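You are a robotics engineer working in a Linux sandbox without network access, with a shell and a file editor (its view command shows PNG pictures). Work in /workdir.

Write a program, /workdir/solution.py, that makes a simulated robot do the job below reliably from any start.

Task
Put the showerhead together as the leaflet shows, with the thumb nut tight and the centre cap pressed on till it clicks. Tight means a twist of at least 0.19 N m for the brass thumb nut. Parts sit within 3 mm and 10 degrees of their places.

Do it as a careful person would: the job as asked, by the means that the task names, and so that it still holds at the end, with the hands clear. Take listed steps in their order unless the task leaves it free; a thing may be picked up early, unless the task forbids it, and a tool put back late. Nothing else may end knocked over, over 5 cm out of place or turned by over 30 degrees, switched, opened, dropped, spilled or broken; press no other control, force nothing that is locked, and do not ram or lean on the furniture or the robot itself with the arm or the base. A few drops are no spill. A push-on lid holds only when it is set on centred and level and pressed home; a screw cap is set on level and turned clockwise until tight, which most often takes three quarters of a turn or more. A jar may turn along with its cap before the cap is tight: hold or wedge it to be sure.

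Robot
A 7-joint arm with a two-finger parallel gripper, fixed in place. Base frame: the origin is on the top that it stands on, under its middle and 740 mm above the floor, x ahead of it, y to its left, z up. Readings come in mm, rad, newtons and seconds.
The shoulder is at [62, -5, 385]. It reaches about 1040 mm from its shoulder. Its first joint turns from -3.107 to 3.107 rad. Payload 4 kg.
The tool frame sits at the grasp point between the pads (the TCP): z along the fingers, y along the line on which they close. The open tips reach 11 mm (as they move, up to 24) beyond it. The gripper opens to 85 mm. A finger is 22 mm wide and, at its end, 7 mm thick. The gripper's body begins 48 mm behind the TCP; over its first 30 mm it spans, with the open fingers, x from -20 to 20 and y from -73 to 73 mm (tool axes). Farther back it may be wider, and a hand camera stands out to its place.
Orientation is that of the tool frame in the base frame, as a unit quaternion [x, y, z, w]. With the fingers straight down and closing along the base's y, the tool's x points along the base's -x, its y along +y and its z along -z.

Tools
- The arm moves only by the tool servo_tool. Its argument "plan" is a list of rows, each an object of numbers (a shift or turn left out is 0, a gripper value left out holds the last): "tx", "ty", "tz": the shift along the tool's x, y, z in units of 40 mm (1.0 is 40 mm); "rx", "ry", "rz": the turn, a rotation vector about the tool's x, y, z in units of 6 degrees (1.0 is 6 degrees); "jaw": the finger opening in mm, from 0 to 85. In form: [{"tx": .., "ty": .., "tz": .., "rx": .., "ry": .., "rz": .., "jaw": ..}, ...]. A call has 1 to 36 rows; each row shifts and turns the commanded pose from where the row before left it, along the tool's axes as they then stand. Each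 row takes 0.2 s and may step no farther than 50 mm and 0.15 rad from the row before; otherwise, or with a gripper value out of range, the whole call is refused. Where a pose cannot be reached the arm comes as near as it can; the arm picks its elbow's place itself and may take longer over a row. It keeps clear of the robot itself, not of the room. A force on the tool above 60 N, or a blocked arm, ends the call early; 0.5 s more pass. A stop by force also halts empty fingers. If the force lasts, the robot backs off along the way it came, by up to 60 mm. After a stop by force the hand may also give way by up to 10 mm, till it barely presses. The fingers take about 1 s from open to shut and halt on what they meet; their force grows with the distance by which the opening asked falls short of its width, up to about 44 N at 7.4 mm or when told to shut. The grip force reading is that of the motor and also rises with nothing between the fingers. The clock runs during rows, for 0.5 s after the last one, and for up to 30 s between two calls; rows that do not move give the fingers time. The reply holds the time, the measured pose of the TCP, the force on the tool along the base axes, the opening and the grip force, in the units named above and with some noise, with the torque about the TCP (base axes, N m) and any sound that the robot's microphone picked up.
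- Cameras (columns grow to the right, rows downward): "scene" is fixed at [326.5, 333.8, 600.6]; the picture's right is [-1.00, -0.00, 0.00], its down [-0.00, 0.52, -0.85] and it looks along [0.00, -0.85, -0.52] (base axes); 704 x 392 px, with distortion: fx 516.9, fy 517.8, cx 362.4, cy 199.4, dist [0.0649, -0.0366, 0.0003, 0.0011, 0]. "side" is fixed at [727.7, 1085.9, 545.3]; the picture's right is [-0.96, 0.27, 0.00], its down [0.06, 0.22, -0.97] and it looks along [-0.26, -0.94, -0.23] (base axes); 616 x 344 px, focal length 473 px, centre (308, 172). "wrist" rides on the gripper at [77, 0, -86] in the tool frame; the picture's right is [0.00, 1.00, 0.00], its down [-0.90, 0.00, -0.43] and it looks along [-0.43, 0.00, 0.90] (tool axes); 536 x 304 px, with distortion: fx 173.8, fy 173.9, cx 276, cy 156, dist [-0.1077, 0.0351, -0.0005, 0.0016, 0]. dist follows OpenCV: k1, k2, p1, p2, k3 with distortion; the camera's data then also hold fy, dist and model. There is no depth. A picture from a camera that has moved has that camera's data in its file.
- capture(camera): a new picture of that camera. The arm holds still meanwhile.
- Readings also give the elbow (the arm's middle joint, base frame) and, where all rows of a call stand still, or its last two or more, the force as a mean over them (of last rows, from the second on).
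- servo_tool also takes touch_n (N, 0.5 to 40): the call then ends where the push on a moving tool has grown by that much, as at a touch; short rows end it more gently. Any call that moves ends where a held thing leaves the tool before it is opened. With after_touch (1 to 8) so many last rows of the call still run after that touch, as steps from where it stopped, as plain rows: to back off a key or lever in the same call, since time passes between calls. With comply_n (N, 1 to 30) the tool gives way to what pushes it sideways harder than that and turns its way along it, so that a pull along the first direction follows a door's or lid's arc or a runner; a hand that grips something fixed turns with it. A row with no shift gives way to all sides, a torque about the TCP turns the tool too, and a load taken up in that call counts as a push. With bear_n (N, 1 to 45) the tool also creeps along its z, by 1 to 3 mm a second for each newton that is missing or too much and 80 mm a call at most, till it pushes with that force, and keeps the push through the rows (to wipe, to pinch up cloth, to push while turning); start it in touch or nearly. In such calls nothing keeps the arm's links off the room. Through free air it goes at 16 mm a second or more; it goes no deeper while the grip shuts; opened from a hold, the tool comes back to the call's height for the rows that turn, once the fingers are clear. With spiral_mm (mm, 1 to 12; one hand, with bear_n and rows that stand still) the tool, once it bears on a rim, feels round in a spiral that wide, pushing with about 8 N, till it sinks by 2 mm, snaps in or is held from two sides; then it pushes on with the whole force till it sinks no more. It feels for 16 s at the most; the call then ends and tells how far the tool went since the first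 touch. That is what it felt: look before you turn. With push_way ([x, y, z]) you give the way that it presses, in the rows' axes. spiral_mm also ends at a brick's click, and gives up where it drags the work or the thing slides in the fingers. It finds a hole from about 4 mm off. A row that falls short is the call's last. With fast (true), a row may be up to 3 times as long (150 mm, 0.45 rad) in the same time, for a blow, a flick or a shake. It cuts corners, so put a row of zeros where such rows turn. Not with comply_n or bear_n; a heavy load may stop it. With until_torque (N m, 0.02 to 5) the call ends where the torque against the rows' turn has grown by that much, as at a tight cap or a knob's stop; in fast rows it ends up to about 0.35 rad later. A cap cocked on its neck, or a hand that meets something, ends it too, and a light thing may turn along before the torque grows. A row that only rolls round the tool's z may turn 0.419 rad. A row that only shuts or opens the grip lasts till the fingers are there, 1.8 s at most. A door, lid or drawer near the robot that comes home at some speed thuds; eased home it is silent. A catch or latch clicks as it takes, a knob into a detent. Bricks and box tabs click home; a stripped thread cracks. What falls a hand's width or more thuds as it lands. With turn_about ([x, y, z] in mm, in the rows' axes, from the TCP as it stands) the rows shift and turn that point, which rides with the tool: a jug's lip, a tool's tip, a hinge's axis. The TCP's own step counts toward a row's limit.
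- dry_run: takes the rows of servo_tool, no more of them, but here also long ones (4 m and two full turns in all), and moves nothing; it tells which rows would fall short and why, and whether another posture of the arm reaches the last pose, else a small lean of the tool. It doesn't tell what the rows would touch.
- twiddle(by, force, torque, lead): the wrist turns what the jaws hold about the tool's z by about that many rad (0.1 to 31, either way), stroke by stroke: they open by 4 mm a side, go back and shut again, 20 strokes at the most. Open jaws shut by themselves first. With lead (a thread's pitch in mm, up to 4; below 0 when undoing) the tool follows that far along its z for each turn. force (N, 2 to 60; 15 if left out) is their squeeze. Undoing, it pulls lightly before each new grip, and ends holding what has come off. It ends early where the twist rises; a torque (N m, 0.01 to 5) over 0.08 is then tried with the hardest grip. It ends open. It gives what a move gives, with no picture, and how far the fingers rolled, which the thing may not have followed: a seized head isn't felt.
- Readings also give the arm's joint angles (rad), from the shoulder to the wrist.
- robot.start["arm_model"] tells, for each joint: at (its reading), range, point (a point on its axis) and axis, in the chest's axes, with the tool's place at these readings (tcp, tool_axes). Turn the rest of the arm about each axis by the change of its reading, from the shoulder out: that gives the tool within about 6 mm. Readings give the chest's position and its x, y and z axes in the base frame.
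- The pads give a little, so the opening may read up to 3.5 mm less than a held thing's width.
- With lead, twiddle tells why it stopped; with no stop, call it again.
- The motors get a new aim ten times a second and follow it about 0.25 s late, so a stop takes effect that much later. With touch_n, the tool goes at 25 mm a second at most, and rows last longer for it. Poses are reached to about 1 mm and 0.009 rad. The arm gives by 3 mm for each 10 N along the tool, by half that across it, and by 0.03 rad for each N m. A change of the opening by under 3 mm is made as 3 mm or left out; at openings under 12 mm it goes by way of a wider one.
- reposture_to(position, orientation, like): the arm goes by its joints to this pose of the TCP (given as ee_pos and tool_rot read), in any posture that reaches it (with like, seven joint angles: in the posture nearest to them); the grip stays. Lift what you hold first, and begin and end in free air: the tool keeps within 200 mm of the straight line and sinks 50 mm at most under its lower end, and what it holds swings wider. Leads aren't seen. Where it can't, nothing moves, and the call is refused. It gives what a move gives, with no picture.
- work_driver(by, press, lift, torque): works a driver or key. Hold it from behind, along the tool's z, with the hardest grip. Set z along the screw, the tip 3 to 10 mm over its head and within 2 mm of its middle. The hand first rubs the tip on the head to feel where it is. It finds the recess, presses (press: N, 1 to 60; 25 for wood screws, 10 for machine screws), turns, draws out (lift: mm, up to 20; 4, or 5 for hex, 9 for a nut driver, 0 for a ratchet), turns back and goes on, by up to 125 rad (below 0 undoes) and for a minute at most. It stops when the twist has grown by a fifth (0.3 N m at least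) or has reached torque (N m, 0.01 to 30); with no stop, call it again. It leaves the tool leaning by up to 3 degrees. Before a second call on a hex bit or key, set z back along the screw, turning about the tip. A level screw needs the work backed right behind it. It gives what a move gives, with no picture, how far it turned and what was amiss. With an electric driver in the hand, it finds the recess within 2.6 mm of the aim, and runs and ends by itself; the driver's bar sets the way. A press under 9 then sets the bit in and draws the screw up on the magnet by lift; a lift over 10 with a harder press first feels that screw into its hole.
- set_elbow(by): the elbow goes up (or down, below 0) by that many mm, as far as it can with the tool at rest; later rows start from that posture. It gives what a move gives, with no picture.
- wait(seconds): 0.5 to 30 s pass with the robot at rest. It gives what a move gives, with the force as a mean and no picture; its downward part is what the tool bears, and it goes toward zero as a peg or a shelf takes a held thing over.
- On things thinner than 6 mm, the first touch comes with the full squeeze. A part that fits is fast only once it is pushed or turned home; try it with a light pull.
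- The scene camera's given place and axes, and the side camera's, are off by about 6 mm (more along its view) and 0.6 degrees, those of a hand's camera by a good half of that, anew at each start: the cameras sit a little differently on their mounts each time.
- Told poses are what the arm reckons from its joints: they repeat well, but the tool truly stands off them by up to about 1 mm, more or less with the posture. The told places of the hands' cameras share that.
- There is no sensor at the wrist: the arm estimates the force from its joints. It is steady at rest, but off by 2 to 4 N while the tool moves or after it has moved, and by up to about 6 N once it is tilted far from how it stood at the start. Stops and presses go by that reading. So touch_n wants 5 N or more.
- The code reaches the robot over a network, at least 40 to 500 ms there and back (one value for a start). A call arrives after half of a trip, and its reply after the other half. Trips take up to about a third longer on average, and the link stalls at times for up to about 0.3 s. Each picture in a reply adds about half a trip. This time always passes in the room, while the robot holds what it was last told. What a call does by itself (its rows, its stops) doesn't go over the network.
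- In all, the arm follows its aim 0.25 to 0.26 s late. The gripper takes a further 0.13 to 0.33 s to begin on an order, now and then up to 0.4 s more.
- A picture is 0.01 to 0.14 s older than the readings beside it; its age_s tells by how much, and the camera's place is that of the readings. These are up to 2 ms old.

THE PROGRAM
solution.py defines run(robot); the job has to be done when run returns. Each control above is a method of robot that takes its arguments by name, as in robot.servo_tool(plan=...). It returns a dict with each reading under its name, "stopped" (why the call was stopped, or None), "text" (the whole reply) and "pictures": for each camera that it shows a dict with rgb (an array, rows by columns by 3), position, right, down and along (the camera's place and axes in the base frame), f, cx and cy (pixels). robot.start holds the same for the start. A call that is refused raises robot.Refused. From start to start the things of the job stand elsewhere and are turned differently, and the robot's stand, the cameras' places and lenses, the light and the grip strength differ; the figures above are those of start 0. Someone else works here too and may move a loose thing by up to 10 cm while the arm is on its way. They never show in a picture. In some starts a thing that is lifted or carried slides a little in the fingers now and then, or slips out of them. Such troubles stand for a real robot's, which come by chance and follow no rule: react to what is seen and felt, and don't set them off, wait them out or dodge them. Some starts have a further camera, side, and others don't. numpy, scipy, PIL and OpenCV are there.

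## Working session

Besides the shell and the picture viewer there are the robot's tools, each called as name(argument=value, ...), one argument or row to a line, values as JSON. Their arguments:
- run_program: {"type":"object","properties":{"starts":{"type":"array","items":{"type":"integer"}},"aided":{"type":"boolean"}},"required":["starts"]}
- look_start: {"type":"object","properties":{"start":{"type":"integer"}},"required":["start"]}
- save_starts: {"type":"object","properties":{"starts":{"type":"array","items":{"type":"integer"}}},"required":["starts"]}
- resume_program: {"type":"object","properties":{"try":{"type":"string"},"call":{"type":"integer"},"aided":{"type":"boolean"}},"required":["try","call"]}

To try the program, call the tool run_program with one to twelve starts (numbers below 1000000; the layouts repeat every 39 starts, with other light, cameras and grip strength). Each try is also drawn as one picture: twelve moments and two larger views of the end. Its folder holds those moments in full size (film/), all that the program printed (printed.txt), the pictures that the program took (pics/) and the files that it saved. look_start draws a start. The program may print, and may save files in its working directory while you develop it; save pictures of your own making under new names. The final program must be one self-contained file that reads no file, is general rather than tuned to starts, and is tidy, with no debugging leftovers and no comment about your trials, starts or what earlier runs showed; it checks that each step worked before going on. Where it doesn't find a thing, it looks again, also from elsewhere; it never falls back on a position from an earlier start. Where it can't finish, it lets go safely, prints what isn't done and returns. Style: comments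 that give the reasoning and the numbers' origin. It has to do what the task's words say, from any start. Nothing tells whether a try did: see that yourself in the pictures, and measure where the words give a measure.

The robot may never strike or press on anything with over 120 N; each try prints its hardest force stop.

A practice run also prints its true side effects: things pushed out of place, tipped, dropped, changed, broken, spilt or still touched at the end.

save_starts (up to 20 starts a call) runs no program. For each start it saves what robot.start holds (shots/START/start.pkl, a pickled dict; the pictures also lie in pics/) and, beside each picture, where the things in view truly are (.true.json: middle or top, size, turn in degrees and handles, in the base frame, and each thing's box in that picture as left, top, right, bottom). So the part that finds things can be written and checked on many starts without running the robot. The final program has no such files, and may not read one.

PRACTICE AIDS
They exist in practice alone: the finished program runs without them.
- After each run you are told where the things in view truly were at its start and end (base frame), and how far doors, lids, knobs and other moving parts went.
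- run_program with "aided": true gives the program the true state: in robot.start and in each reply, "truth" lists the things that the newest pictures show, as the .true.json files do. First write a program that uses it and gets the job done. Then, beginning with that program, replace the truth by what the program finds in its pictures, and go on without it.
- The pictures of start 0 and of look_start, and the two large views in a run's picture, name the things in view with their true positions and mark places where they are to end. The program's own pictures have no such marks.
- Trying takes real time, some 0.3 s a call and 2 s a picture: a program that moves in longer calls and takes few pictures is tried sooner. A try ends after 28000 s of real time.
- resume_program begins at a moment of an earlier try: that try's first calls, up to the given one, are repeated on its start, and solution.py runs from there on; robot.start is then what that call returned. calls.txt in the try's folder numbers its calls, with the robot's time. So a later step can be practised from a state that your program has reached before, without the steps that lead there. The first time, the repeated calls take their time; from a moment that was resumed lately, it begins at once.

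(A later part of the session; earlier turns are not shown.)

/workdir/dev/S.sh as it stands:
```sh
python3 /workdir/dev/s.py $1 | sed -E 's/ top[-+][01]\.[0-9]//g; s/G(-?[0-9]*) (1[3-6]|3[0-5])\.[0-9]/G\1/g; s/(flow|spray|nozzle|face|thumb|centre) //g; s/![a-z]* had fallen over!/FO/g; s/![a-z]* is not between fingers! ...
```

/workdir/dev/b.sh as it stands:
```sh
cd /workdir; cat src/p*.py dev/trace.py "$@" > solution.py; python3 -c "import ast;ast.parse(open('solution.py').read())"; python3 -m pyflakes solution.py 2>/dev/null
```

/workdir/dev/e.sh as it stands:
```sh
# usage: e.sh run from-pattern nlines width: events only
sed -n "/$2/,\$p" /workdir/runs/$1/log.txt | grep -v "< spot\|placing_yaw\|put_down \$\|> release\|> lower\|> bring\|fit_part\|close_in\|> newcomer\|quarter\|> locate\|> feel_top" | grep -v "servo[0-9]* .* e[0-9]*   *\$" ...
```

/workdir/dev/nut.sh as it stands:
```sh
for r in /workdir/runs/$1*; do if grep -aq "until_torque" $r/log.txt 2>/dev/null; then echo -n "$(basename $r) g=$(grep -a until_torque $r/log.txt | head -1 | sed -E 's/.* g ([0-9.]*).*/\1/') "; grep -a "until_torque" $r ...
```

resume_program(
  try="runs/043_start12",
  call=357,
  aided=true,
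)

```text
start 12: the program ran to its end; ended at 727 s after 93 calls; force stops 0; side effects: none; picture: runs/056_start12/film.png
truly, at the start (base frame, mm): green flow limiter middle [458.0, -166.0, 10.0], turned -135.0 degrees; black seal middle [698.0, -200.0, 20.0], turned 152.0 degrees; orange rotor middle [669.0, -87.0, 5.0], turned -75.0 degrees; white spray chamber middle [590.0, -324.0, 11.0], turned -167.0 degrees; blue nozzle mat middle [767.0, -236.0, 25.0], turned 172.0 degrees; chrome face plate middle [836.0, -272.0, 22.0], turned 137.0 degrees; brass thumb nut middle [275.0, -405.0, 5.0], turned 37.0 degrees; white centre cap middle [391.0, -374.0, 7.0], turned 18.0 degrees; oak peg board middle [767.0, -236.0, 13.0], turned 152.0 degrees; leaflet middle [627.0, -545.0, 133.0], turned 178.0 degrees
truly, at the end (base frame, mm): green flow limiter middle [541.0, -213.0, 41.0], turned 67.0 degrees; black seal middle [550.0, -200.0, 39.0], turned -90.0 degrees; orange rotor middle [550.0, -200.0, 55.0], turned -86.0 degrees; white spray chamber middle [550.0, -200.0, 53.0], turned -157.0 degrees; blue nozzle mat middle [550.0, -200.0, 68.0], turned 57.0 degrees; chrome face plate middle [867.0, -230.0, 22.0], turned 149.0 degrees; brass thumb nut middle [275.0, -405.0, 5.0], turned 37.0 degrees; white centre cap middle [391.0, -374.0, 7.0], turned 18.0 degrees; oak peg board middle [790.0, -209.0, 13.0], turned 165.0 degrees; leaflet middle [627.0, -545.0, 133.0], turned 178.0 degrees
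fitted nozzle mat
```

```bash
cd /workdir && for r in 055 056; do sh dev/S.sh $r 1500; grep "truth\|> grip\|> set_down" runs/${r}_*/log.txt | sed -E 's/ +/ /g' | uniq -f3 | cut -c1-140| head -40; done
```

```text
== 055_start111 fitted mat
   mat: G-12 12.2 FO 3.8 G 74.4 LEFT#65 !mat slipped out!
 #17 shot7 wrist truth [-150. -73. 0.] yaw 36.0 tilt 90
 > grip nozzle mat [-146.63 -69.7 0. ] P([-145.79 -69.04 22.09],-142,-12) {'clear': 60.0}
 > set_down [-160. -250. 0.] -3.78 140.00 
 #50 shot15 wrist truth [-136. -267. 0.] yaw 142.0 tilt 0
 > grip nozzle mat [-136.63 -266.35 0. ] P([-136.63 -266.35 27.33],-84,0) 
 #74 shot19 wrist truth [ 177. -530. 64.] yaw -171.0 tilt 0
== 056_start12 fitted mat
   mat: G 12.8 FO 5.4 G 79.8 LEFT#72 !mat slipped out! top+9.6
 #17 shot7 wrist truth [ 339. -213. 0.] yaw -28.0 tilt 90
 > grip nozzle mat [ 338.21 -212. 0. ] P([ 338.21 -212. 20.43],-28,0) {'clear': 60.0}
 > set_down [ 350. -220. 0.] 0.83 140.00 
 #57 shot18 wrist truth [ 327. -246. 0.] yaw -132.0 tilt 0
 > grip nozzle mat [ 326.2 -244.87 0. ] P([ 326.2 -244.87 27.33],-88,0) 
 #81 shot22 wrist truth [ 550. -200. 70.] yaw 30.0 tilt 1
#93 shot23 wrist truth [ 550. -200. 64.] yaw 57.0 tilt 0
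```

```bash
cd /workdir && sh dev/b.sh
```

```text
(no output)
```

run_program(
  starts=[113,114,115,116,117,118,119,120,121,122,123,124],
)

```text
start 113: the program ran to its end; ended at 625 s after 325 calls; force stops 0; side effects: none; picture: runs/057_start113/film.png
truly, at the start (base frame, mm): green flow limiter middle [167.0, -416.0, 10.0], turned -63.0 degrees; black seal middle [310.0, -660.0, 20.0], turned 114.0 degrees; orange rotor middle [374.0, -441.0, 5.0], turned 133.0 degrees; white spray chamber middle [-4.0, -455.0, 11.0], turned 25.0 degrees; blue nozzle mat middle [342.0, -731.0, 25.0], turned 134.0 degrees; chrome face plate middle [373.0, -803.0, 22.0], turned 99.0 degrees; brass thumb nut middle [82.0, -429.0, 5.0], turned 81.0 degrees; white centre cap middle [27.0, -388.0, 7.0], turned -155.0 degrees
truly, at the end (base frame, mm): green flow limiter middle [161.0, -533.0, 41.0], turned 174.0 degrees; black seal middle [177.0, -530.0, 39.0], turned -125.0 degrees; orange rotor middle [177.0, -531.0, 55.0], turned 108.0 degrees; white spray chamber middle [177.0, -530.0, 53.0], turned 60.0 degrees; blue nozzle mat middle [177.0, -530.0, 68.0], turned 98.0 degrees; chrome face plate middle [177.0, -530.0, 70.0], turned 96.0 degrees; brass thumb nut middle [177.0, -530.0, 77.0], turned 99.0 degrees; white centre cap middle [177.0, -530.0, 90.0], turned -140.0 degrees; leaflet middle [6.0, -781.0, 133.0], turned 155.0 degrees; oak peg board middle [341.0, -731.0, 13.0], turned 114.0 degrees
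The showerhead is put together.

start 114: the program ran to its end; ended at 588 s after 318 calls; force stops 0; side effects: none; picture: runs/057_start114/film.png
truly, at the start (base frame, mm): green flow limiter middle [391.0, -764.0, 10.0], turned 65.0 degrees; black seal middle [228.0, -614.0, 20.0], turned 132.0 degrees; orange rotor middle [132.0, -356.0, 5.0], turned 149.0 degrees; white spray chamber middle [298.0, -438.0, 11.0], turned 99.0 degrees; blue nozzle mat middle [280.0, -672.0, 25.0], turned 152.0 degrees; chrome face plate middle [333.0, -729.0, 22.0], turned 117.0 degrees; brass thumb nut middle [199.0, -368.0, 5.0], turned 42.0 degrees; white centre cap middle [-137.0, -469.0, 7.0], turned -168.0 degrees; leaflet middle [67.0, -731.0, 133.0], turned 144.0 degrees
truly, at the end (base frame, mm): black seal middle [177.0, -460.0, 39.0], turned 164.0 degrees; orange rotor middle [177.0, -460.0, 55.0], turned 104.0 degrees; white spray chamber middle [177.0, -460.0, 53.0], turned 59.0 degrees; blue nozzle mat middle [177.0, -460.0, 68.0], turned 94.0 degrees; chrome face plate middle [177.0, -460.0, 70.0], turned 95.0 degrees; brass thumb nut middle [177.0, -460.0, 77.0], turned -5.0 degrees; white centre cap middle [177.0, -460.0, 90.0], turned -123.0 degrees; oak peg board middle [280.0, -672.0, 13.0], turned 132.0 degrees; leaflet middle [67.0, -731.0, 133.0], turned 144.0 degrees
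The showerhead is put together.

start 115: the program ran to its end; ended at 587 s after 331 calls; force stops 0; side effects: none; picture: runs/057_start115/film.png
truly, at the start (base frame, mm): green flow limiter middle [265.0, -293.0, 10.0], turned -121.0 degrees; black seal middle [440.0, -82.0, 20.0], turned 11.0 degrees; orange rotor middle [785.0, -182.0, 5.0], turned -16.0 degrees; white spray chamber middle [497.0, -281.0, 11.0], turned -167.0 degrees; blue nozzle mat middle [363.0, -96.0, 25.0], turned 31.0 degrees; chrome face plate middle [286.0, -111.0, 22.0], turned -4.0 degrees; brass thumb nut middle [707.0, -94.0, 5.0], turned -180.0 degrees; white centre cap middle [723.0, 28.0, 7.0], turned 66.0 degrees; leaflet middle [383.0, 145.0, 133.0], turned -16.0 degrees; oak peg board middle [363.0, -96.0, 13.0], turned 11.0 degrees
truly, at the end (base frame, mm): green flow limiter middle [559.0, -138.0, 41.0], turned -13.0 degrees; black seal middle [550.0, -150.0, 39.0], turned 60.0 degrees; orange rotor middle [550.0, -150.0, 55.0], turned -16.0 degrees; white spray chamber middle [550.0, -150.0, 53.0], turned -148.0 degrees; blue nozzle mat middle [550.0, -150.0, 68.0], turned 54.0 degrees; chrome face plate middle [550.0, -150.0, 70.0], turned -41.0 degrees; brass thumb nut middle [550.0, -150.0, 77.0], turned -144.0 degrees; white centre cap middle [550.0, -150.0, 90.0], turned 52.0 degrees; oak peg board middle [363.0, -96.0, 13.0], turned 11.0 degrees; leaflet middle [383.0, 145.0, 133.0], turned -16.0 degrees
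The showerhead is put together.

start 116: the program ran to its end; ended at 908 s after 425 calls; force stops 0; side effects: none; picture: runs/057_start116/film.png
truly, at the start (base frame, mm): green flow limiter middle [210.0, -352.0, 10.0], turned -70.0 degrees; black seal middle [211.0, -696.0, 20.0], turned 123.0 degrees; orange rotor middle [408.0, -369.0, 5.0], turned -42.0 degrees; white spray chamber middle [139.0, -380.0, 11.0], turned 66.0 degrees; blue nozzle mat middle [254.0, -761.0, 25.0], turned 143.0 degrees; chrome face plate middle [296.0, -827.0, 22.0], turned 108.0 degrees; brass thumb nut middle [70.0, -319.0, 5.0], turned 154.0 degrees; white centre cap middle [-55.0, -484.0, 7.0], turned -160.0 degrees; leaflet middle [-64.0, -709.0, 133.0], turned 135.0 degrees
truly, at the end (base frame, mm): green flow limiter middle [197.0, -498.0, 41.0], turned 169.0 degrees; black seal middle [213.0, -495.0, 39.0], turned -123.0 degrees; orange rotor middle [212.0, -495.0, 55.0], turned -71.0 degrees; white spray chamber middle [212.0, -495.0, 53.0], turned 21.0 degrees; blue nozzle mat middle [212.0, -495.0, 68.0], turned -170.0 degrees; chrome face plate middle [212.0, -495.0, 70.0], turned 104.0 degrees; brass thumb nut middle [212.0, -495.0, 77.0], turned 158.0 degrees; white centre cap middle [212.0, -495.0, 90.0], turned -166.0 degrees; oak peg board middle [253.0, -762.0, 13.0], turned 123.0 degrees; leaflet middle [-64.0, -709.0, 133.0], turned 135.0 degrees
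The showerhead is put together.

start 117: the program ran to its end; ended at 581 s after 309 calls; force stops 0; side effects: none; picture: runs/057_start117/film.png
truly, at the start (base frame, mm): green flow limiter middle [392.0, -426.0, 10.0], turned 19.0 degrees; black seal middle [332.0, -507.0, 20.0], turned 113.0 degrees; orange rotor middle [294.0, -393.0, 5.0], turned -46.0 degrees; white spray chamber middle [74.0, -309.0, 11.0], turned 171.0 degrees; blue nozzle mat middle [362.0, -579.0, 25.0], turned 133.0 degrees; chrome face plate middle [392.0, -650.0, 22.0], turned 98.0 degrees; brass thumb nut middle [200.0, -216.0, 5.0], turned -126.0 degrees; white centre cap middle [202.0, -302.0, 7.0], turned -97.0 degrees
truly, at the end (base frame, mm): green flow limiter middle [197.0, -427.0, 41.0], turned -94.0 degrees; black seal middle [212.0, -425.0, 39.0], turned 149.0 degrees; orange rotor middle [213.0, -424.0, 55.0], turned -100.0 degrees; white spray chamber middle [213.0, -424.0, 53.0], turned -144.0 degrees; blue nozzle mat middle [212.0, -424.0, 68.0], turned 98.0 degrees; chrome face plate middle [213.0, -424.0, 70.0], turned 99.0 degrees; brass thumb nut middle [212.0, -424.0, 77.0], turned -155.0 degrees; white centre cap middle [212.0, -424.0, 90.0], turned -116.0 degrees; oak peg board middle [362.0, -579.0, 13.0], turned 113.0 degrees; leaflet middle [-7.0, -686.0, 133.0], turned 119.0 degrees
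The showerhead is put together.

start 118: the program ran to its end; ended at 598 s after 330 calls; force stops 0; side effects: none; picture: runs/057_start118/film.png
truly, at the start (base frame, mm): green flow limiter middle [414.0, -684.0, 10.0], turned -140.0 degrees; black seal middle [422.0, -532.0, 20.0], turned 137.0 degrees; orange rotor middle [502.0, -389.0, 5.0], turned -79.0 degrees; white spray chamber middle [32.0, -421.0, 11.0], turned 83.0 degrees; blue nozzle mat middle [479.0, -584.0, 25.0], turned 157.0 degrees; chrome face plate middle [537.0, -637.0, 22.0], turned 122.0 degrees; brass thumb nut middle [350.0, -285.0, 5.0], turned 107.0 degrees; white centre cap middle [174.0, -365.0, 7.0], turned -16.0 degrees
truly, at the end (base frame, mm): black seal middle [353.0, -424.0, 39.0], turned 152.0 degrees; orange rotor middle [354.0, -425.0, 55.0], turned -94.0 degrees; white spray chamber middle [354.0, -424.0, 53.0], turned 122.0 degrees; blue nozzle mat middle [354.0, -424.0, 68.0], turned -171.0 degrees; chrome face plate middle [354.0, -424.0, 70.0], turned 99.0 degrees; brass thumb nut middle [354.0, -424.0, 77.0], turned 81.0 degrees; white centre cap middle [354.0, -424.0, 90.0], turned 49.0 degrees; oak peg board middle [479.0, -584.0, 13.0], turned 137.0 degrees; leaflet middle [170.0, -740.0, 133.0], turned 119.0 degrees
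The showerhead is put together.

start 119: the program ran to its end; ended at 797 s after 364 calls; force stops 0; side effects: none; picture: runs/057_start119/film.png
truly, at the start (base frame, mm): green flow limiter middle [108.0, -489.0, 10.0], turned 130.0 degrees; black seal middle [160.0, -719.0, 20.0], turned 166.0 degrees; orange rotor middle [227.0, -358.0, 5.0], turned 105.0 degrees; white spray chamber middle [42.0, -462.0, 11.0], turned 86.0 degrees; blue nozzle mat middle [236.0, -738.0, 25.0], turned -174.0 degrees; chrome face plate middle [312.0, -757.0, 22.0], turned 151.0 degrees; brass thumb nut middle [202.0, -489.0, 5.0], turned 108.0 degrees; white centre cap middle [-51.0, -381.0, 7.0], turned -12.0 degrees; kitchen roll middle [-467.0, -467.0, 115.0], turned 135.0 degrees
truly, at the end (base frame, mm): green flow limiter middle [197.0, -569.0, 41.0], turned 124.0 degrees; black seal middle [212.0, -566.0, 39.0], turned -119.0 degrees; orange rotor middle [212.0, -566.0, 55.0], turned 144.0 degrees; white spray chamber middle [212.0, -565.0, 53.0], turned 126.0 degrees; blue nozzle mat middle [212.0, -566.0, 68.0], turned -173.0 degrees; chrome face plate middle [212.0, -566.0, 70.0], turned -169.0 degrees; brass thumb nut middle [212.0, -566.0, 77.0], turned 9.0 degrees; white centre cap middle [212.0, -566.0, 90.0], turned 18.0 degrees; oak peg board middle [236.0, -738.0, 13.0], turned 166.0 degrees; leaflet middle [29.0, -886.0, 133.0], turned 125.0 degrees
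The showerhead is put together.

start 120: the program ran to its end; ended at 762 s after 335 calls; force stops 0; side effects: none; picture: runs/057_start120/film.png
truly, at the start (base frame, mm): green flow limiter middle [406.0, -453.0, 10.0], turned 119.0 degrees; black seal middle [308.0, -583.0, 20.0], turned 146.0 degrees; orange rotor middle [518.0, -592.0, 5.0], turned -90.0 degrees; white spray chamber middle [75.0, -258.0, 11.0], turned 36.0 degrees; blue nozzle mat middle [373.0, -627.0, 25.0], turned 166.0 degrees; chrome face plate middle [437.0, -671.0, 22.0], turned 131.0 degrees; brass thumb nut middle [175.0, -370.0, 5.0], turned 173.0 degrees; white centre cap middle [393.0, -341.0, 7.0], turned 0.0 degrees; leaflet middle [29.0, -655.0, 133.0], turned 156.0 degrees; kitchen roll middle [-360.0, -361.0, 115.0], turned 135.0 degrees
truly, at the end (base frame, mm): green flow limiter middle [303.0, -463.0, 41.0], turned -3.0 degrees; black seal middle [318.0, -459.0, 39.0], turned 162.0 degrees; orange rotor middle [318.0, -460.0, 55.0], turned -102.0 degrees; white spray chamber middle [319.0, -459.0, 53.0], turned 60.0 degrees; blue nozzle mat middle [318.0, -459.0, 68.0], turned -173.0 degrees; chrome face plate middle [318.0, -460.0, 70.0], turned 100.0 degrees; brass thumb nut middle [318.0, -459.0, 77.0], turned 114.0 degrees; white centre cap middle [318.0, -459.0, 90.0], turned -15.0 degrees; oak peg board middle [373.0, -627.0, 13.0], turned 146.0 degrees; leaflet middle [29.0, -655.0, 133.0], turned 156.0 degrees
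The showerhead is put together.

start 121: the program ran to its end; ended at 620 s after 320 calls; force stops 0; side effects: none; picture: runs/057_start121/film.png
truly, at the start (base frame, mm): green flow limiter middle [293.0, -359.0, 10.0], turned -73.0 degrees; black seal middle [357.0, -602.0, 20.0], turned 120.0 degrees; orange rotor middle [489.0, -548.0, 5.0], turned 133.0 degrees; white spray chamber middle [388.0, -352.0, 11.0], turned 114.0 degrees; blue nozzle mat middle [396.0, -669.0, 25.0], turned 140.0 degrees; chrome face plate middle [436.0, -737.0, 22.0], turned 105.0 degrees; brass thumb nut middle [208.0, -365.0, 5.0], turned 54.0 degrees; white centre cap middle [114.0, -313.0, 7.0], turned 27.0 degrees; oak peg board middle [396.0, -669.0, 13.0], turned 120.0 degrees
truly, at the end (base frame, mm): green flow limiter middle [303.0, -463.0, 41.0], turned 97.0 degrees; black seal middle [319.0, -460.0, 39.0], turned 149.0 degrees; orange rotor middle [318.0, -460.0, 55.0], turned 116.0 degrees; white spray chamber middle [319.0, -460.0, 53.0], turned 103.0 degrees; blue nozzle mat middle [318.0, -460.0, 68.0], turned 97.0 degrees; chrome face plate middle [318.0, -460.0, 70.0], turned 97.0 degrees; brass thumb nut middle [318.0, -460.0, 77.0], turned -11.0 degrees; white centre cap middle [318.0, -460.0, 90.0], turned 46.0 degrees; oak peg board middle [397.0, -669.0, 13.0], turned 120.0 degrees; leaflet middle [35.0, -691.0, 133.0], turned 131.0 degrees
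The showerhead is put together.

start 122: the program ran to its end; ended at 599 s after 325 calls; force stops 0; side effects: none; picture: runs/057_start122/film.png
truly, at the start (base frame, mm): green flow limiter middle [535.0, -560.0, 10.0], turned -165.0 degrees; black seal middle [411.0, -623.0, 20.0], turned 133.0 degrees; orange rotor middle [167.0, -621.0, 5.0], turned -103.0 degrees; white spray chamber middle [362.0, -283.0, 11.0], turned 63.0 degrees; blue nozzle mat middle [464.0, -680.0, 25.0], turned 153.0 degrees; chrome face plate middle [517.0, -737.0, 22.0], turned 118.0 degrees; brass thumb nut middle [240.0, -351.0, 5.0], turned 77.0 degrees; white centre cap middle [418.0, -415.0, 7.0], turned 20.0 degrees; leaflet middle [11.0, -684.0, 133.0], turned 139.0 degrees; kitchen roll middle [-360.0, -361.0, 115.0], turned 135.0 degrees
truly, at the end (base frame, mm): green flow limiter middle [303.0, -462.0, 41.0], turned -103.0 degrees; black seal middle [318.0, -459.0, 39.0], turned -121.0 degrees; orange rotor middle [319.0, -460.0, 55.0], turned -153.0 degrees; white spray chamber middle [319.0, -459.0, 53.0], turned 48.0 degrees; blue nozzle mat middle [318.0, -459.0, 68.0], turned -170.0 degrees; chrome face plate middle [318.0, -460.0, 70.0], turned 99.0 degrees; brass thumb nut middle [318.0, -459.0, 77.0], turned 16.0 degrees; white centre cap middle [318.0, -459.0, 90.0], turned -15.0 degrees; oak peg board middle [464.0, -680.0, 13.0], turned 133.0 degrees; leaflet middle [11.0, -684.0, 133.0], turned 139.0 degrees
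The showerhead is put together.

start 123: the program ran to its end; ended at 613 s after 327 calls; force stops 0; side effects: none; picture: runs/057_start123/film.png
truly, at the start (base frame, mm): green flow limiter middle [283.0, -318.0, 10.0], turned 60.0 degrees; black seal middle [244.0, -513.0, 20.0], turned 136.0 degrees; orange rotor middle [373.0, -267.0, 5.0], turned 54.0 degrees; white spray chamber middle [46.0, -278.0, 11.0], turned 59.0 degrees; blue nozzle mat middle [300.0, -567.0, 25.0], turned 156.0 degrees; chrome face plate middle [356.0, -621.0, 22.0], turned 121.0 degrees; brass thumb nut middle [170.0, -296.0, 5.0], turned -146.0 degrees; white centre cap middle [339.0, -355.0, 7.0], turned -87.0 degrees; leaflet middle [28.0, -674.0, 133.0], turned 119.0 degrees; oak peg board middle [300.0, -567.0, 13.0], turned 136.0 degrees
truly, at the end (base frame, mm): green flow limiter middle [233.0, -392.0, 41.0], turned -146.0 degrees; black seal middle [248.0, -389.0, 39.0], turned 155.0 degrees; orange rotor middle [248.0, -389.0, 55.0], turned 29.0 degrees; white spray chamber middle [247.0, -388.0, 53.0], turned 94.0 degrees; blue nozzle mat middle [248.0, -389.0, 68.0], turned -174.0 degrees; chrome face plate middle [248.0, -389.0, 70.0], turned 97.0 degrees; brass thumb nut middle [248.0, -389.0, 77.0], turned 134.0 degrees; white centre cap middle [248.0, -389.0, 90.0], turned -111.0 degrees; oak peg board middle [300.0, -567.0, 13.0], turned 136.0 degrees; leaflet middle [28.0, -674.0, 133.0], turned 119.0 degrees
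The showerhead is put together.

start 124: the program ran to its end; ended at 474 s after 256 calls; force stops 0; side effects: none; picture: runs/057_start124/film.png
truly, at the start (base frame, mm): green flow limiter middle [219.0, -329.0, 10.0], turned -128.0 degrees; black seal middle [391.0, -639.0, 20.0], turned 113.0 degrees; orange rotor middle [123.0, -633.0, 5.0], turned 67.0 degrees; white spray chamber middle [56.0, -395.0, 11.0], turned -12.0 degrees; blue nozzle mat middle [421.0, -711.0, 25.0], turned 133.0 degrees; chrome face plate middle [451.0, -783.0, 22.0], turned 98.0 degrees; brass thumb nut middle [176.0, -422.0, 5.0], turned 98.0 degrees; white centre cap middle [106.0, -319.0, 7.0], turned -31.0 degrees; oak peg board middle [421.0, -711.0, 13.0], turned 113.0 degrees; leaflet middle [-48.0, -741.0, 133.0], turned 148.0 degrees
truly, at the end (base frame, mm): green flow limiter middle [232.0, -533.0, 41.0], turned 125.0 degrees; black seal middle [241.0, -524.0, 42.0], turned -135.0 degrees; orange rotor middle [123.0, -633.0, 5.0], turned 67.0 degrees; white spray chamber middle [56.0, -395.0, 11.0], turned -12.0 degrees; blue nozzle mat middle [422.0, -711.0, 25.0], turned 133.0 degrees; chrome face plate middle [452.0, -783.0, 22.0], turned 98.0 degrees; brass thumb nut middle [176.0, -422.0, 5.0], turned 98.0 degrees; white centre cap middle [106.0, -319.0, 7.0], turned -31.0 degrees; oak peg board middle [422.0, -711.0, 13.0], turned 113.0 degrees; leaflet middle [-48.0, -741.0, 133.0], turned 148.0 degrees
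Stopped: the seal was not found. Not fitted: seal, rotor, spray chamber, nozzle mat, face plate, thumb nut, centre cap.
```

```bash
cd /workdir; sh dev/S.sh 057 1500; sh dev/nut.sh 057 | grep .
```

```text
== 057_start113 The showerhead is put together.
   limi: G 32.6 | seal: G 36.2 | roto: G 50.1 | cham: G 45.7 45.6 42.9 | mat: G12 64.5 | plat: G28 68.0 | nut: G 78.9 screwT | cap: G <snap> 82.4 79.1
== 057_start114 The showerhead is put together.
   limi: G20 32.4 | seal: G 37.2 | roto: G 49.6 | cham: G 43.0 | mat: G 69.0 68.5 64.5 | plat: G12 69.2 | nut: G 79.3 screwT | cap: G 84.0 <snap> 79.7
== 057_start115 The showerhead is put together.
   limi: G 33.0 | seal: G 37.2 | roto: G8 70.3 70.3 50.4 | cham: G 43.0 | mat: G 64.6 | plat: G-4 69.7 | nut: G 88.3 88.8 79.3 screwT | cap: G <snap> 82.7 82.7
== 057_start116 The showerhead is put together.
   limi: G <thud> LEFT#30 ! tool)! G FO G-38 FO G <thud> LEFT#91 ! tool)! G FO G-38 FO G 32.8 | seal: G 36.6 | roto: G 49.9 | cham: G 43.2 | mat: G16 63.7 | plat: G28 70.2 | nut: G 79.3 screwT | cap: G <snap> 82.8 82.7
== 057_start117 The showerhead is put together.
   limi: G MOVED G 32.3 | seal: G 38.6 | roto: G 50.2 | cham: G 43.0 | mat: G 65.1 | plat: G4 68.4 | nut: G-4 78.9 screwT | cap: G 84.1 <snap> 79.5
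== 057_start118 The showerhead is put together.
   limi: G12 31.0 | seal: G 36.7 | roto: G 50.0 | cham: G 42.9 | mat: G4 63.9 | plat: G16 67.9 | nut: G 79.4 screwT | cap: REPOS G <snap> 82.8 79.6
== 057_start119 The showerhead is put together.
   limi: G 32.5 | seal: G4 38.9 | roto: G <thud> LEFT#82 ! tool)! G 49.8 | cham: G 42.9 | mat: G8 69.6 69.9 64.4 | plat: G16 70.3 | nut: G 81.9 81.9 82.0 81.8 81.8 81.8 81.7 81.8 81.9 screwT | cap: G 88.0 88.4 83.4 <snap> 82.3
== 057_start120 The showerhead is put together.
   limi: G 32.7 | seal: G 37.6 | roto: G8 70.0 71.1 50.1 | cham: G-4 52.2 53.0 43.0 | mat: G 68.8 69.5 63.9 | plat: G12 68.6 | nut: G 79.4 screwT | cap: G 84.1 <snap> 82.7
== 057_start121 The showerhead is put together.
   limi: G 32.4 | seal: G 36.8 | roto: G MOVED G4 50.1 | cham: G 42.8 | mat: G8 69.6 69.7 63.8 | plat: G20 68.7 | nut: G 79.5 screwT | cap: G <snap> 82.9 82.5
== 057_start122 The showerhead is put together.
   limi: G4 31.7 | seal: G 37.7 | roto: G 50.2 | cham: G 42.9 | mat: G16 69.4 69.4 69.0 69.2 69.2 69.1 69.1 69.5 63.4 | plat: G28 67.9 | nut: G 79.1 screwT | cap: G 84.1 <snap> 82.8
== 057_start123 The showerhead is put together.
   limi: G 33.1 | seal: G 37.1 | roto: G 49.8 | cham: G 52.5 53.0 43.2 | mat: G 64.9 | plat: G MOVED G 69.1 | nut: G 79.2 screwT | cap: G 84.0 <snap> 82.8
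== 057_start124 Stopped: the seal was not found. Not fitted: seal, rotor, chamber, mat, plate, nut, cap.
   limi: G 32.8 | seal: G4 40.2 top+5.0 top+4.8 top+4.9 G 53.9 -12.3 G 55.9 -23.1 G 53.6 -12.2 G 56.2 -20.1 G 56.6 -22.5 G 54.0 -11.7 c.. !seal was not found! !seal was not found!
057_start113 g=31.4 R15 R31 R24 - - - - - - R18 - - R4 R12 R3 R3 R3 
057_start114 g=25.3 - - - - - - - - - R5 - R17 R4 R5 R5 
057_start115 g=31.7 R11 - R25 - - - - R18 - - R3 - R16 R24 R3 R8 R3 
057_start116 g=37.7 - - - - - - - - - - R14 R4 R3 R3 
057_start117 g=25.3 - - - - - - - - - - R17 R4 R5 R2 
057_start118 g=31.5 R14 R28 - - - - - R20 R22 - R23 - R11 R6 R3 R10 R4 R2 R3 
057_start119 g=31.8 - - - - - - R11 - - - - R15 R7 R3 R3 
057_start120 g=40.6 - - R10 - - - - - R26 R18 R29 - R18 R3 R3 R3 
057_start121 g=27.7 - - - - - - - - - - R24 R3 R3 R3 
057_start122 g=38.4 - - - - - - - R23 - - R35 R3 R3 R3 
057_start123 g=41.2 - - - - - R3 - - - - - R11 R10 R4 R3 R2 
```

```bash
cd /workdir; ls; ls dev src; wc -l src/*.py; sh dev/e.sh 057_start124 "> fit seal" 120 200
```

```text
dev
pics
runs
shots
solution.py
src
src_c4
start0
dev:
S.sh
a.png
b.png
b.sh
ba.py
base.py
bodies.pkl
c.png
col.py
dbg.py
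e.sh
e1.py
e2.py
e3.py
e4.py
e5.py
e6.py
e7.py
ed.py
f.sh
l.sh
lay.py
leaf.png
lib.py
m.py
m0.png
m12.png
m18.png
m6.png
mA.png
mounts.pkl
nut.sh
o.png
o1.png
s.py
sh.py
t1.py
t10.py
t11.py
t12.py
t13.py
t14.py
t15.py
t2.py
t20.py
t21.py
t22.py
t23.py
t24.py
t25.py
t26.py
t27.py
t3.py
t30.py
t31.py
t32.py
t33.py
t34.py
t35.py
t36.py
t4.py
t40.py
t41.py
t42.py
t43.py
t44.py
t45.py
t46.py
t47.py
t48.py
t49.py
t5.py
t50.py
t51.py
t52.py
t53.py
t54.py
t55.py
t6.py
t7.py
t8.py
t9.py
trace.py
vis.py
x.py
x_drop.py
x_drop2.py
x_flip.py
x_from.py
x_mat.py
x_rack.py
x_t.py
x_tip.py
x_tq.py

src:
p1_view.py
p2_find.py
p3_fit.py
p3b_models.py
p4_arm.py
p5_plan.py
p6_job.py
  112 src/p1_view.py
  176 src/p2_find.py
  107 src/p3_fit.py
  198 src/p3b_models.py
  215 src/p4_arm.py
  194 src/p5_plan.py
  523 src/p6_job.py
 1525 total
> fit seal 
 > begin_part 
 #42 shot11 wrist 
 > fetch seal 
 #44 shot12 wrist 
 #46 shot13 wrist 
 < locate [[389.82 -637.95 19.99],[0. 0. 1.],[view,view]]
 < choose_grip P([390.23 -636.41 40.69],-105,4)
 #49 shot14 wrist 
 > grip seal [389.82 -637.95 15.99] P([390.23 -636.41 40.69],-105,4) 
 #51 t84 servo7 [389.76 -635.68 41.7 ] w 23.6 g 0.9 T8 
 #54 t87 servo3 [390.16 -636.28 55.2 ] w 38.3 g 0.1 T25 foot 30.8
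 > feel_down [246.93 -529.73 35. ] 6.46 
 #58 t98 servo18 [244.56 -531.18 64.6 ] w 38.3 g 0.2 T8 ["row 18: touch] foot 40.2
 < feel_down 5.19
 #64 t108 servo20 [246.66 -530.08 69.5 ] w 46.8 g 0.1 T10 ["row 18: touch] 
 #67 t117 servo20 [246.46 -530.98 69.5 ] w 46.1 g 0.0 T10 ["row 18: touch] 
 < feel_top 5.01
 #70 t127 servo20 [246.46 -530.48 64.6 ] w 47.2 g 1.0 T18 ["row 20: touch] 
 #73 t136 servo20 [247.36 -530.58 69.3 ] w 46.8 g 1.1 T18 ["row 20: touch] 
 < feel_top 4.81
 #76 t145 servo20 [247.36 -529.68 62.3 ] w 46.1 g 0.0 T10 ["row 20: touch] 
 #79 t154 servo20 [247.56 -530.98 69.5 ] w 46.1 g 0.0 T10 ["row 19: touch] 
 < feel_top 4.89
 > clear_body seal view 
 #84 shot15 wrist 
 < newcomer [[241.29 -523.18 39. ],0.57,0.00]
 < choose_grip P([241.29 -523.18 63.76],-60,0)
 > grip seal [241.29 -523.18 39. ] P([241.29 -523.18 63.76],-60,0) {'clear': np.float64(66.24326010303166)}
 #88 t167 servo14 [241.35 -523.68 73.99] w 24.5 g 0.1 T8 ["row 14: touch] 
 #91 t171 servo3 [241.45 -523.08 88.89] w 38.3 g 0.1 T25 foot 53.9
 ! grip Miss('the seal sits askew in the fingers')
 > set_down [-100. -460. 0.] -0.42 140.00 
 #94 t182 servo33 [-99.15 -459.88 22.69] w 38.3 g 0.1 T6 ["row 32: touch] foot -12.3
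 #102 shot16 wrist 
 < newcomer [[241.31 -523.19 39. ],0.59,0.00]
 < choose_grip P([241.31 -523.19 63.76],-160,0)
 > grip seal [241.31 -523.19 39. ] P([241.31 -523.19 63.76],-160,0) {'clear': np.float64(66.24326010303166)}
 #106 t201 servo14 [242.26 -524.58 84.77] w 24.8 g 1.2 T8 ["row 12: touch] 
 #109 t205 servo3 [241.76 -523.68 101.57] w 38.3 g 0.0 T25 foot 55.9
 ! grip Miss('the seal sits askew in the fingers')
 > set_down [-100. -460. 0.] -0.42 140.00 
 #112 t217 servo31 [-100.24 -459.78 22.57] w 38.3 g 0.6 T6 foot -23.1
 #120 shot17 wrist 
 < newcomer [[241.32 -523.22 39. ],0.49,0.00]
 < choose_grip P([241.32 -523.22 63.76],-30,0)
 > grip seal [241.32 -523.22 39. ] P([241.32 -523.22 63.76],-30,0) {'clear': np.float64(66.24326010303166)}
 #124 t235 servo14 [240.57 -523.57 73.97] w 24.5 g 0.1 T8 ["row 14: touch] 
 #127 t239 servo3 [240.77 -523.07 88.47] w 38.3 g 0.1 T25 foot 53.6
 ! grip Miss('the seal sits askew in the fingers')
 > set_down [-100. -460. 0.] -0.42 140.00 
 #130 t250 servo33 [-101.03 -459.67 22.67] w 38.3 g 0.0 T6 ["row 32: touch] foot -12.2
 #138 shot18 wrist 
 < newcomer [[241.21 -523.2 39. ],0.39,0.00]
 < choose_grip P([241.21 -523.2 63.76],-110,0)
 > grip seal [241.21 -523.2 39. ] P([241.21 -523.2 63.76],-110,0) {'clear': np.float64(66.24326010303166)}
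 #142 t269 servo14 [243.18 -522.99 81.58] w 23.9 g 0.8 T8 ["row 12: touch] 
 #145 t274 servo3 [241.78 -523.19 98.98] w 38.0 g 0.1 T25 foot 56.2
 ! grip Miss('the seal sits askew in the fingers')
 > set_down [-100. -460. 0.] -0.42 140.00 
 #148 t285 servo31 [-101.62 -459.69 22.68] w 38.0 g 0.0 T6 ["row 31: touch] foot -20.1
 #156 shot19 wrist 
 < newcomer [[241.24 -523.14 39. ],0.52,0.00]
 < choose_grip P([241.24 -523.14 63.76],-160,0)
 > grip seal [241.24 -523.14 39. ] P([241.24 -523.14 63.76],-160,0) {'clear': np.float64(66.24326010303166)}
 #160 t305 servo14 [242.06 -524.91 84.28] w 24.8 g 1.6 T8 ["row 11: touch] 
 #163 t310 servo3 [240.56 -523.01 101.88] w 38.3 g 0.1 T25 foot 56.6
 ! grip Miss('the seal sits askew in the fingers')
 > set_down [-100. -460. 0.] -0.42 140.00 
 #168 t324 servo31 [-100.54 -460.31 22.78] w 38.3 g 0.2 T6 ["row 31: touch] foot -22.5
 #176 shot20 wrist 
 < newcomer [[241.35 -523.19 39. ],0.70,0.00]
 < choose_grip P([241.35 -523.19 63.76],-60,0)
 > grip seal [241.35 -523.19 39. ] P([241.35 -523.19 63.76],-60,0) {'clear': np.float64(66.24326010303166)}
 #180 t342 servo14 [241.38 -523.09 73.98] w 23.9 g 0.0 T8 ["row 14: touch] 
 #183 t346 servo3 [241.08 -523.09 88.38] w 38.0 g 0.0 T25 foot 54.0
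 ! grip Miss('the seal sits askew in the fingers')
 > set_down [-100. -460. 0.] -0.42 140.00 
 #186 t357 servo33 [-100.82 -459.99 22.68] w 38.0 g 0.3 T6 ["row 32: touch] foot -11.7
 < clear_body False
 > fetch seal 
 #194 shot21 wrist 
 #196 shot22 wrist 
 #199 shot23 wrist 
 #201 shot24 wrist 
 #204 shot25 wrist 
 #205 shot26 scene 
 #206 shot27 side 
 #208 shot28 wrist 
 #210 shot29 wrist 
 #212 shot30 wrist 
 #213 shot31 scene 
 #214 shot32 side 
 #217 shot33 wrist 
 #219 shot34 wrist 
 #221 shot35 wrist 
 #222 shot36 scene 
 #223 shot37 side 
 #227 shot38 wrist 
 #228 t429 set_e0 [369.26 -71.79 310.45] w 85.1 g 0.2 {'by': 200.0} ['out of reach, approached as far as the arm can: row 1'] 
 #232 shot39 wrist 
 #234 shot40 wrist 
 #236 shot41 wrist 
 #239 shot42 wrist 
 #241 shot43 wrist 
 #242 shot44 scene 
 #243 shot45 side 
 #248 shot46 wrist 
 #252 shot47 wrist 
 #254 shot48 wrist 
 ! locate Trouble('the seal was not found')
 ! fetch Trouble('the seal was not found')
! fit Trouble('the seal was not found')
#256 shot49 wrist 
END [246.93 -529.73 0. ] 3.317416070168874 [-4.55 0.01 -0.44 -0.01 0.01 -0.01] [-0.43 1.11 -0.37]
```

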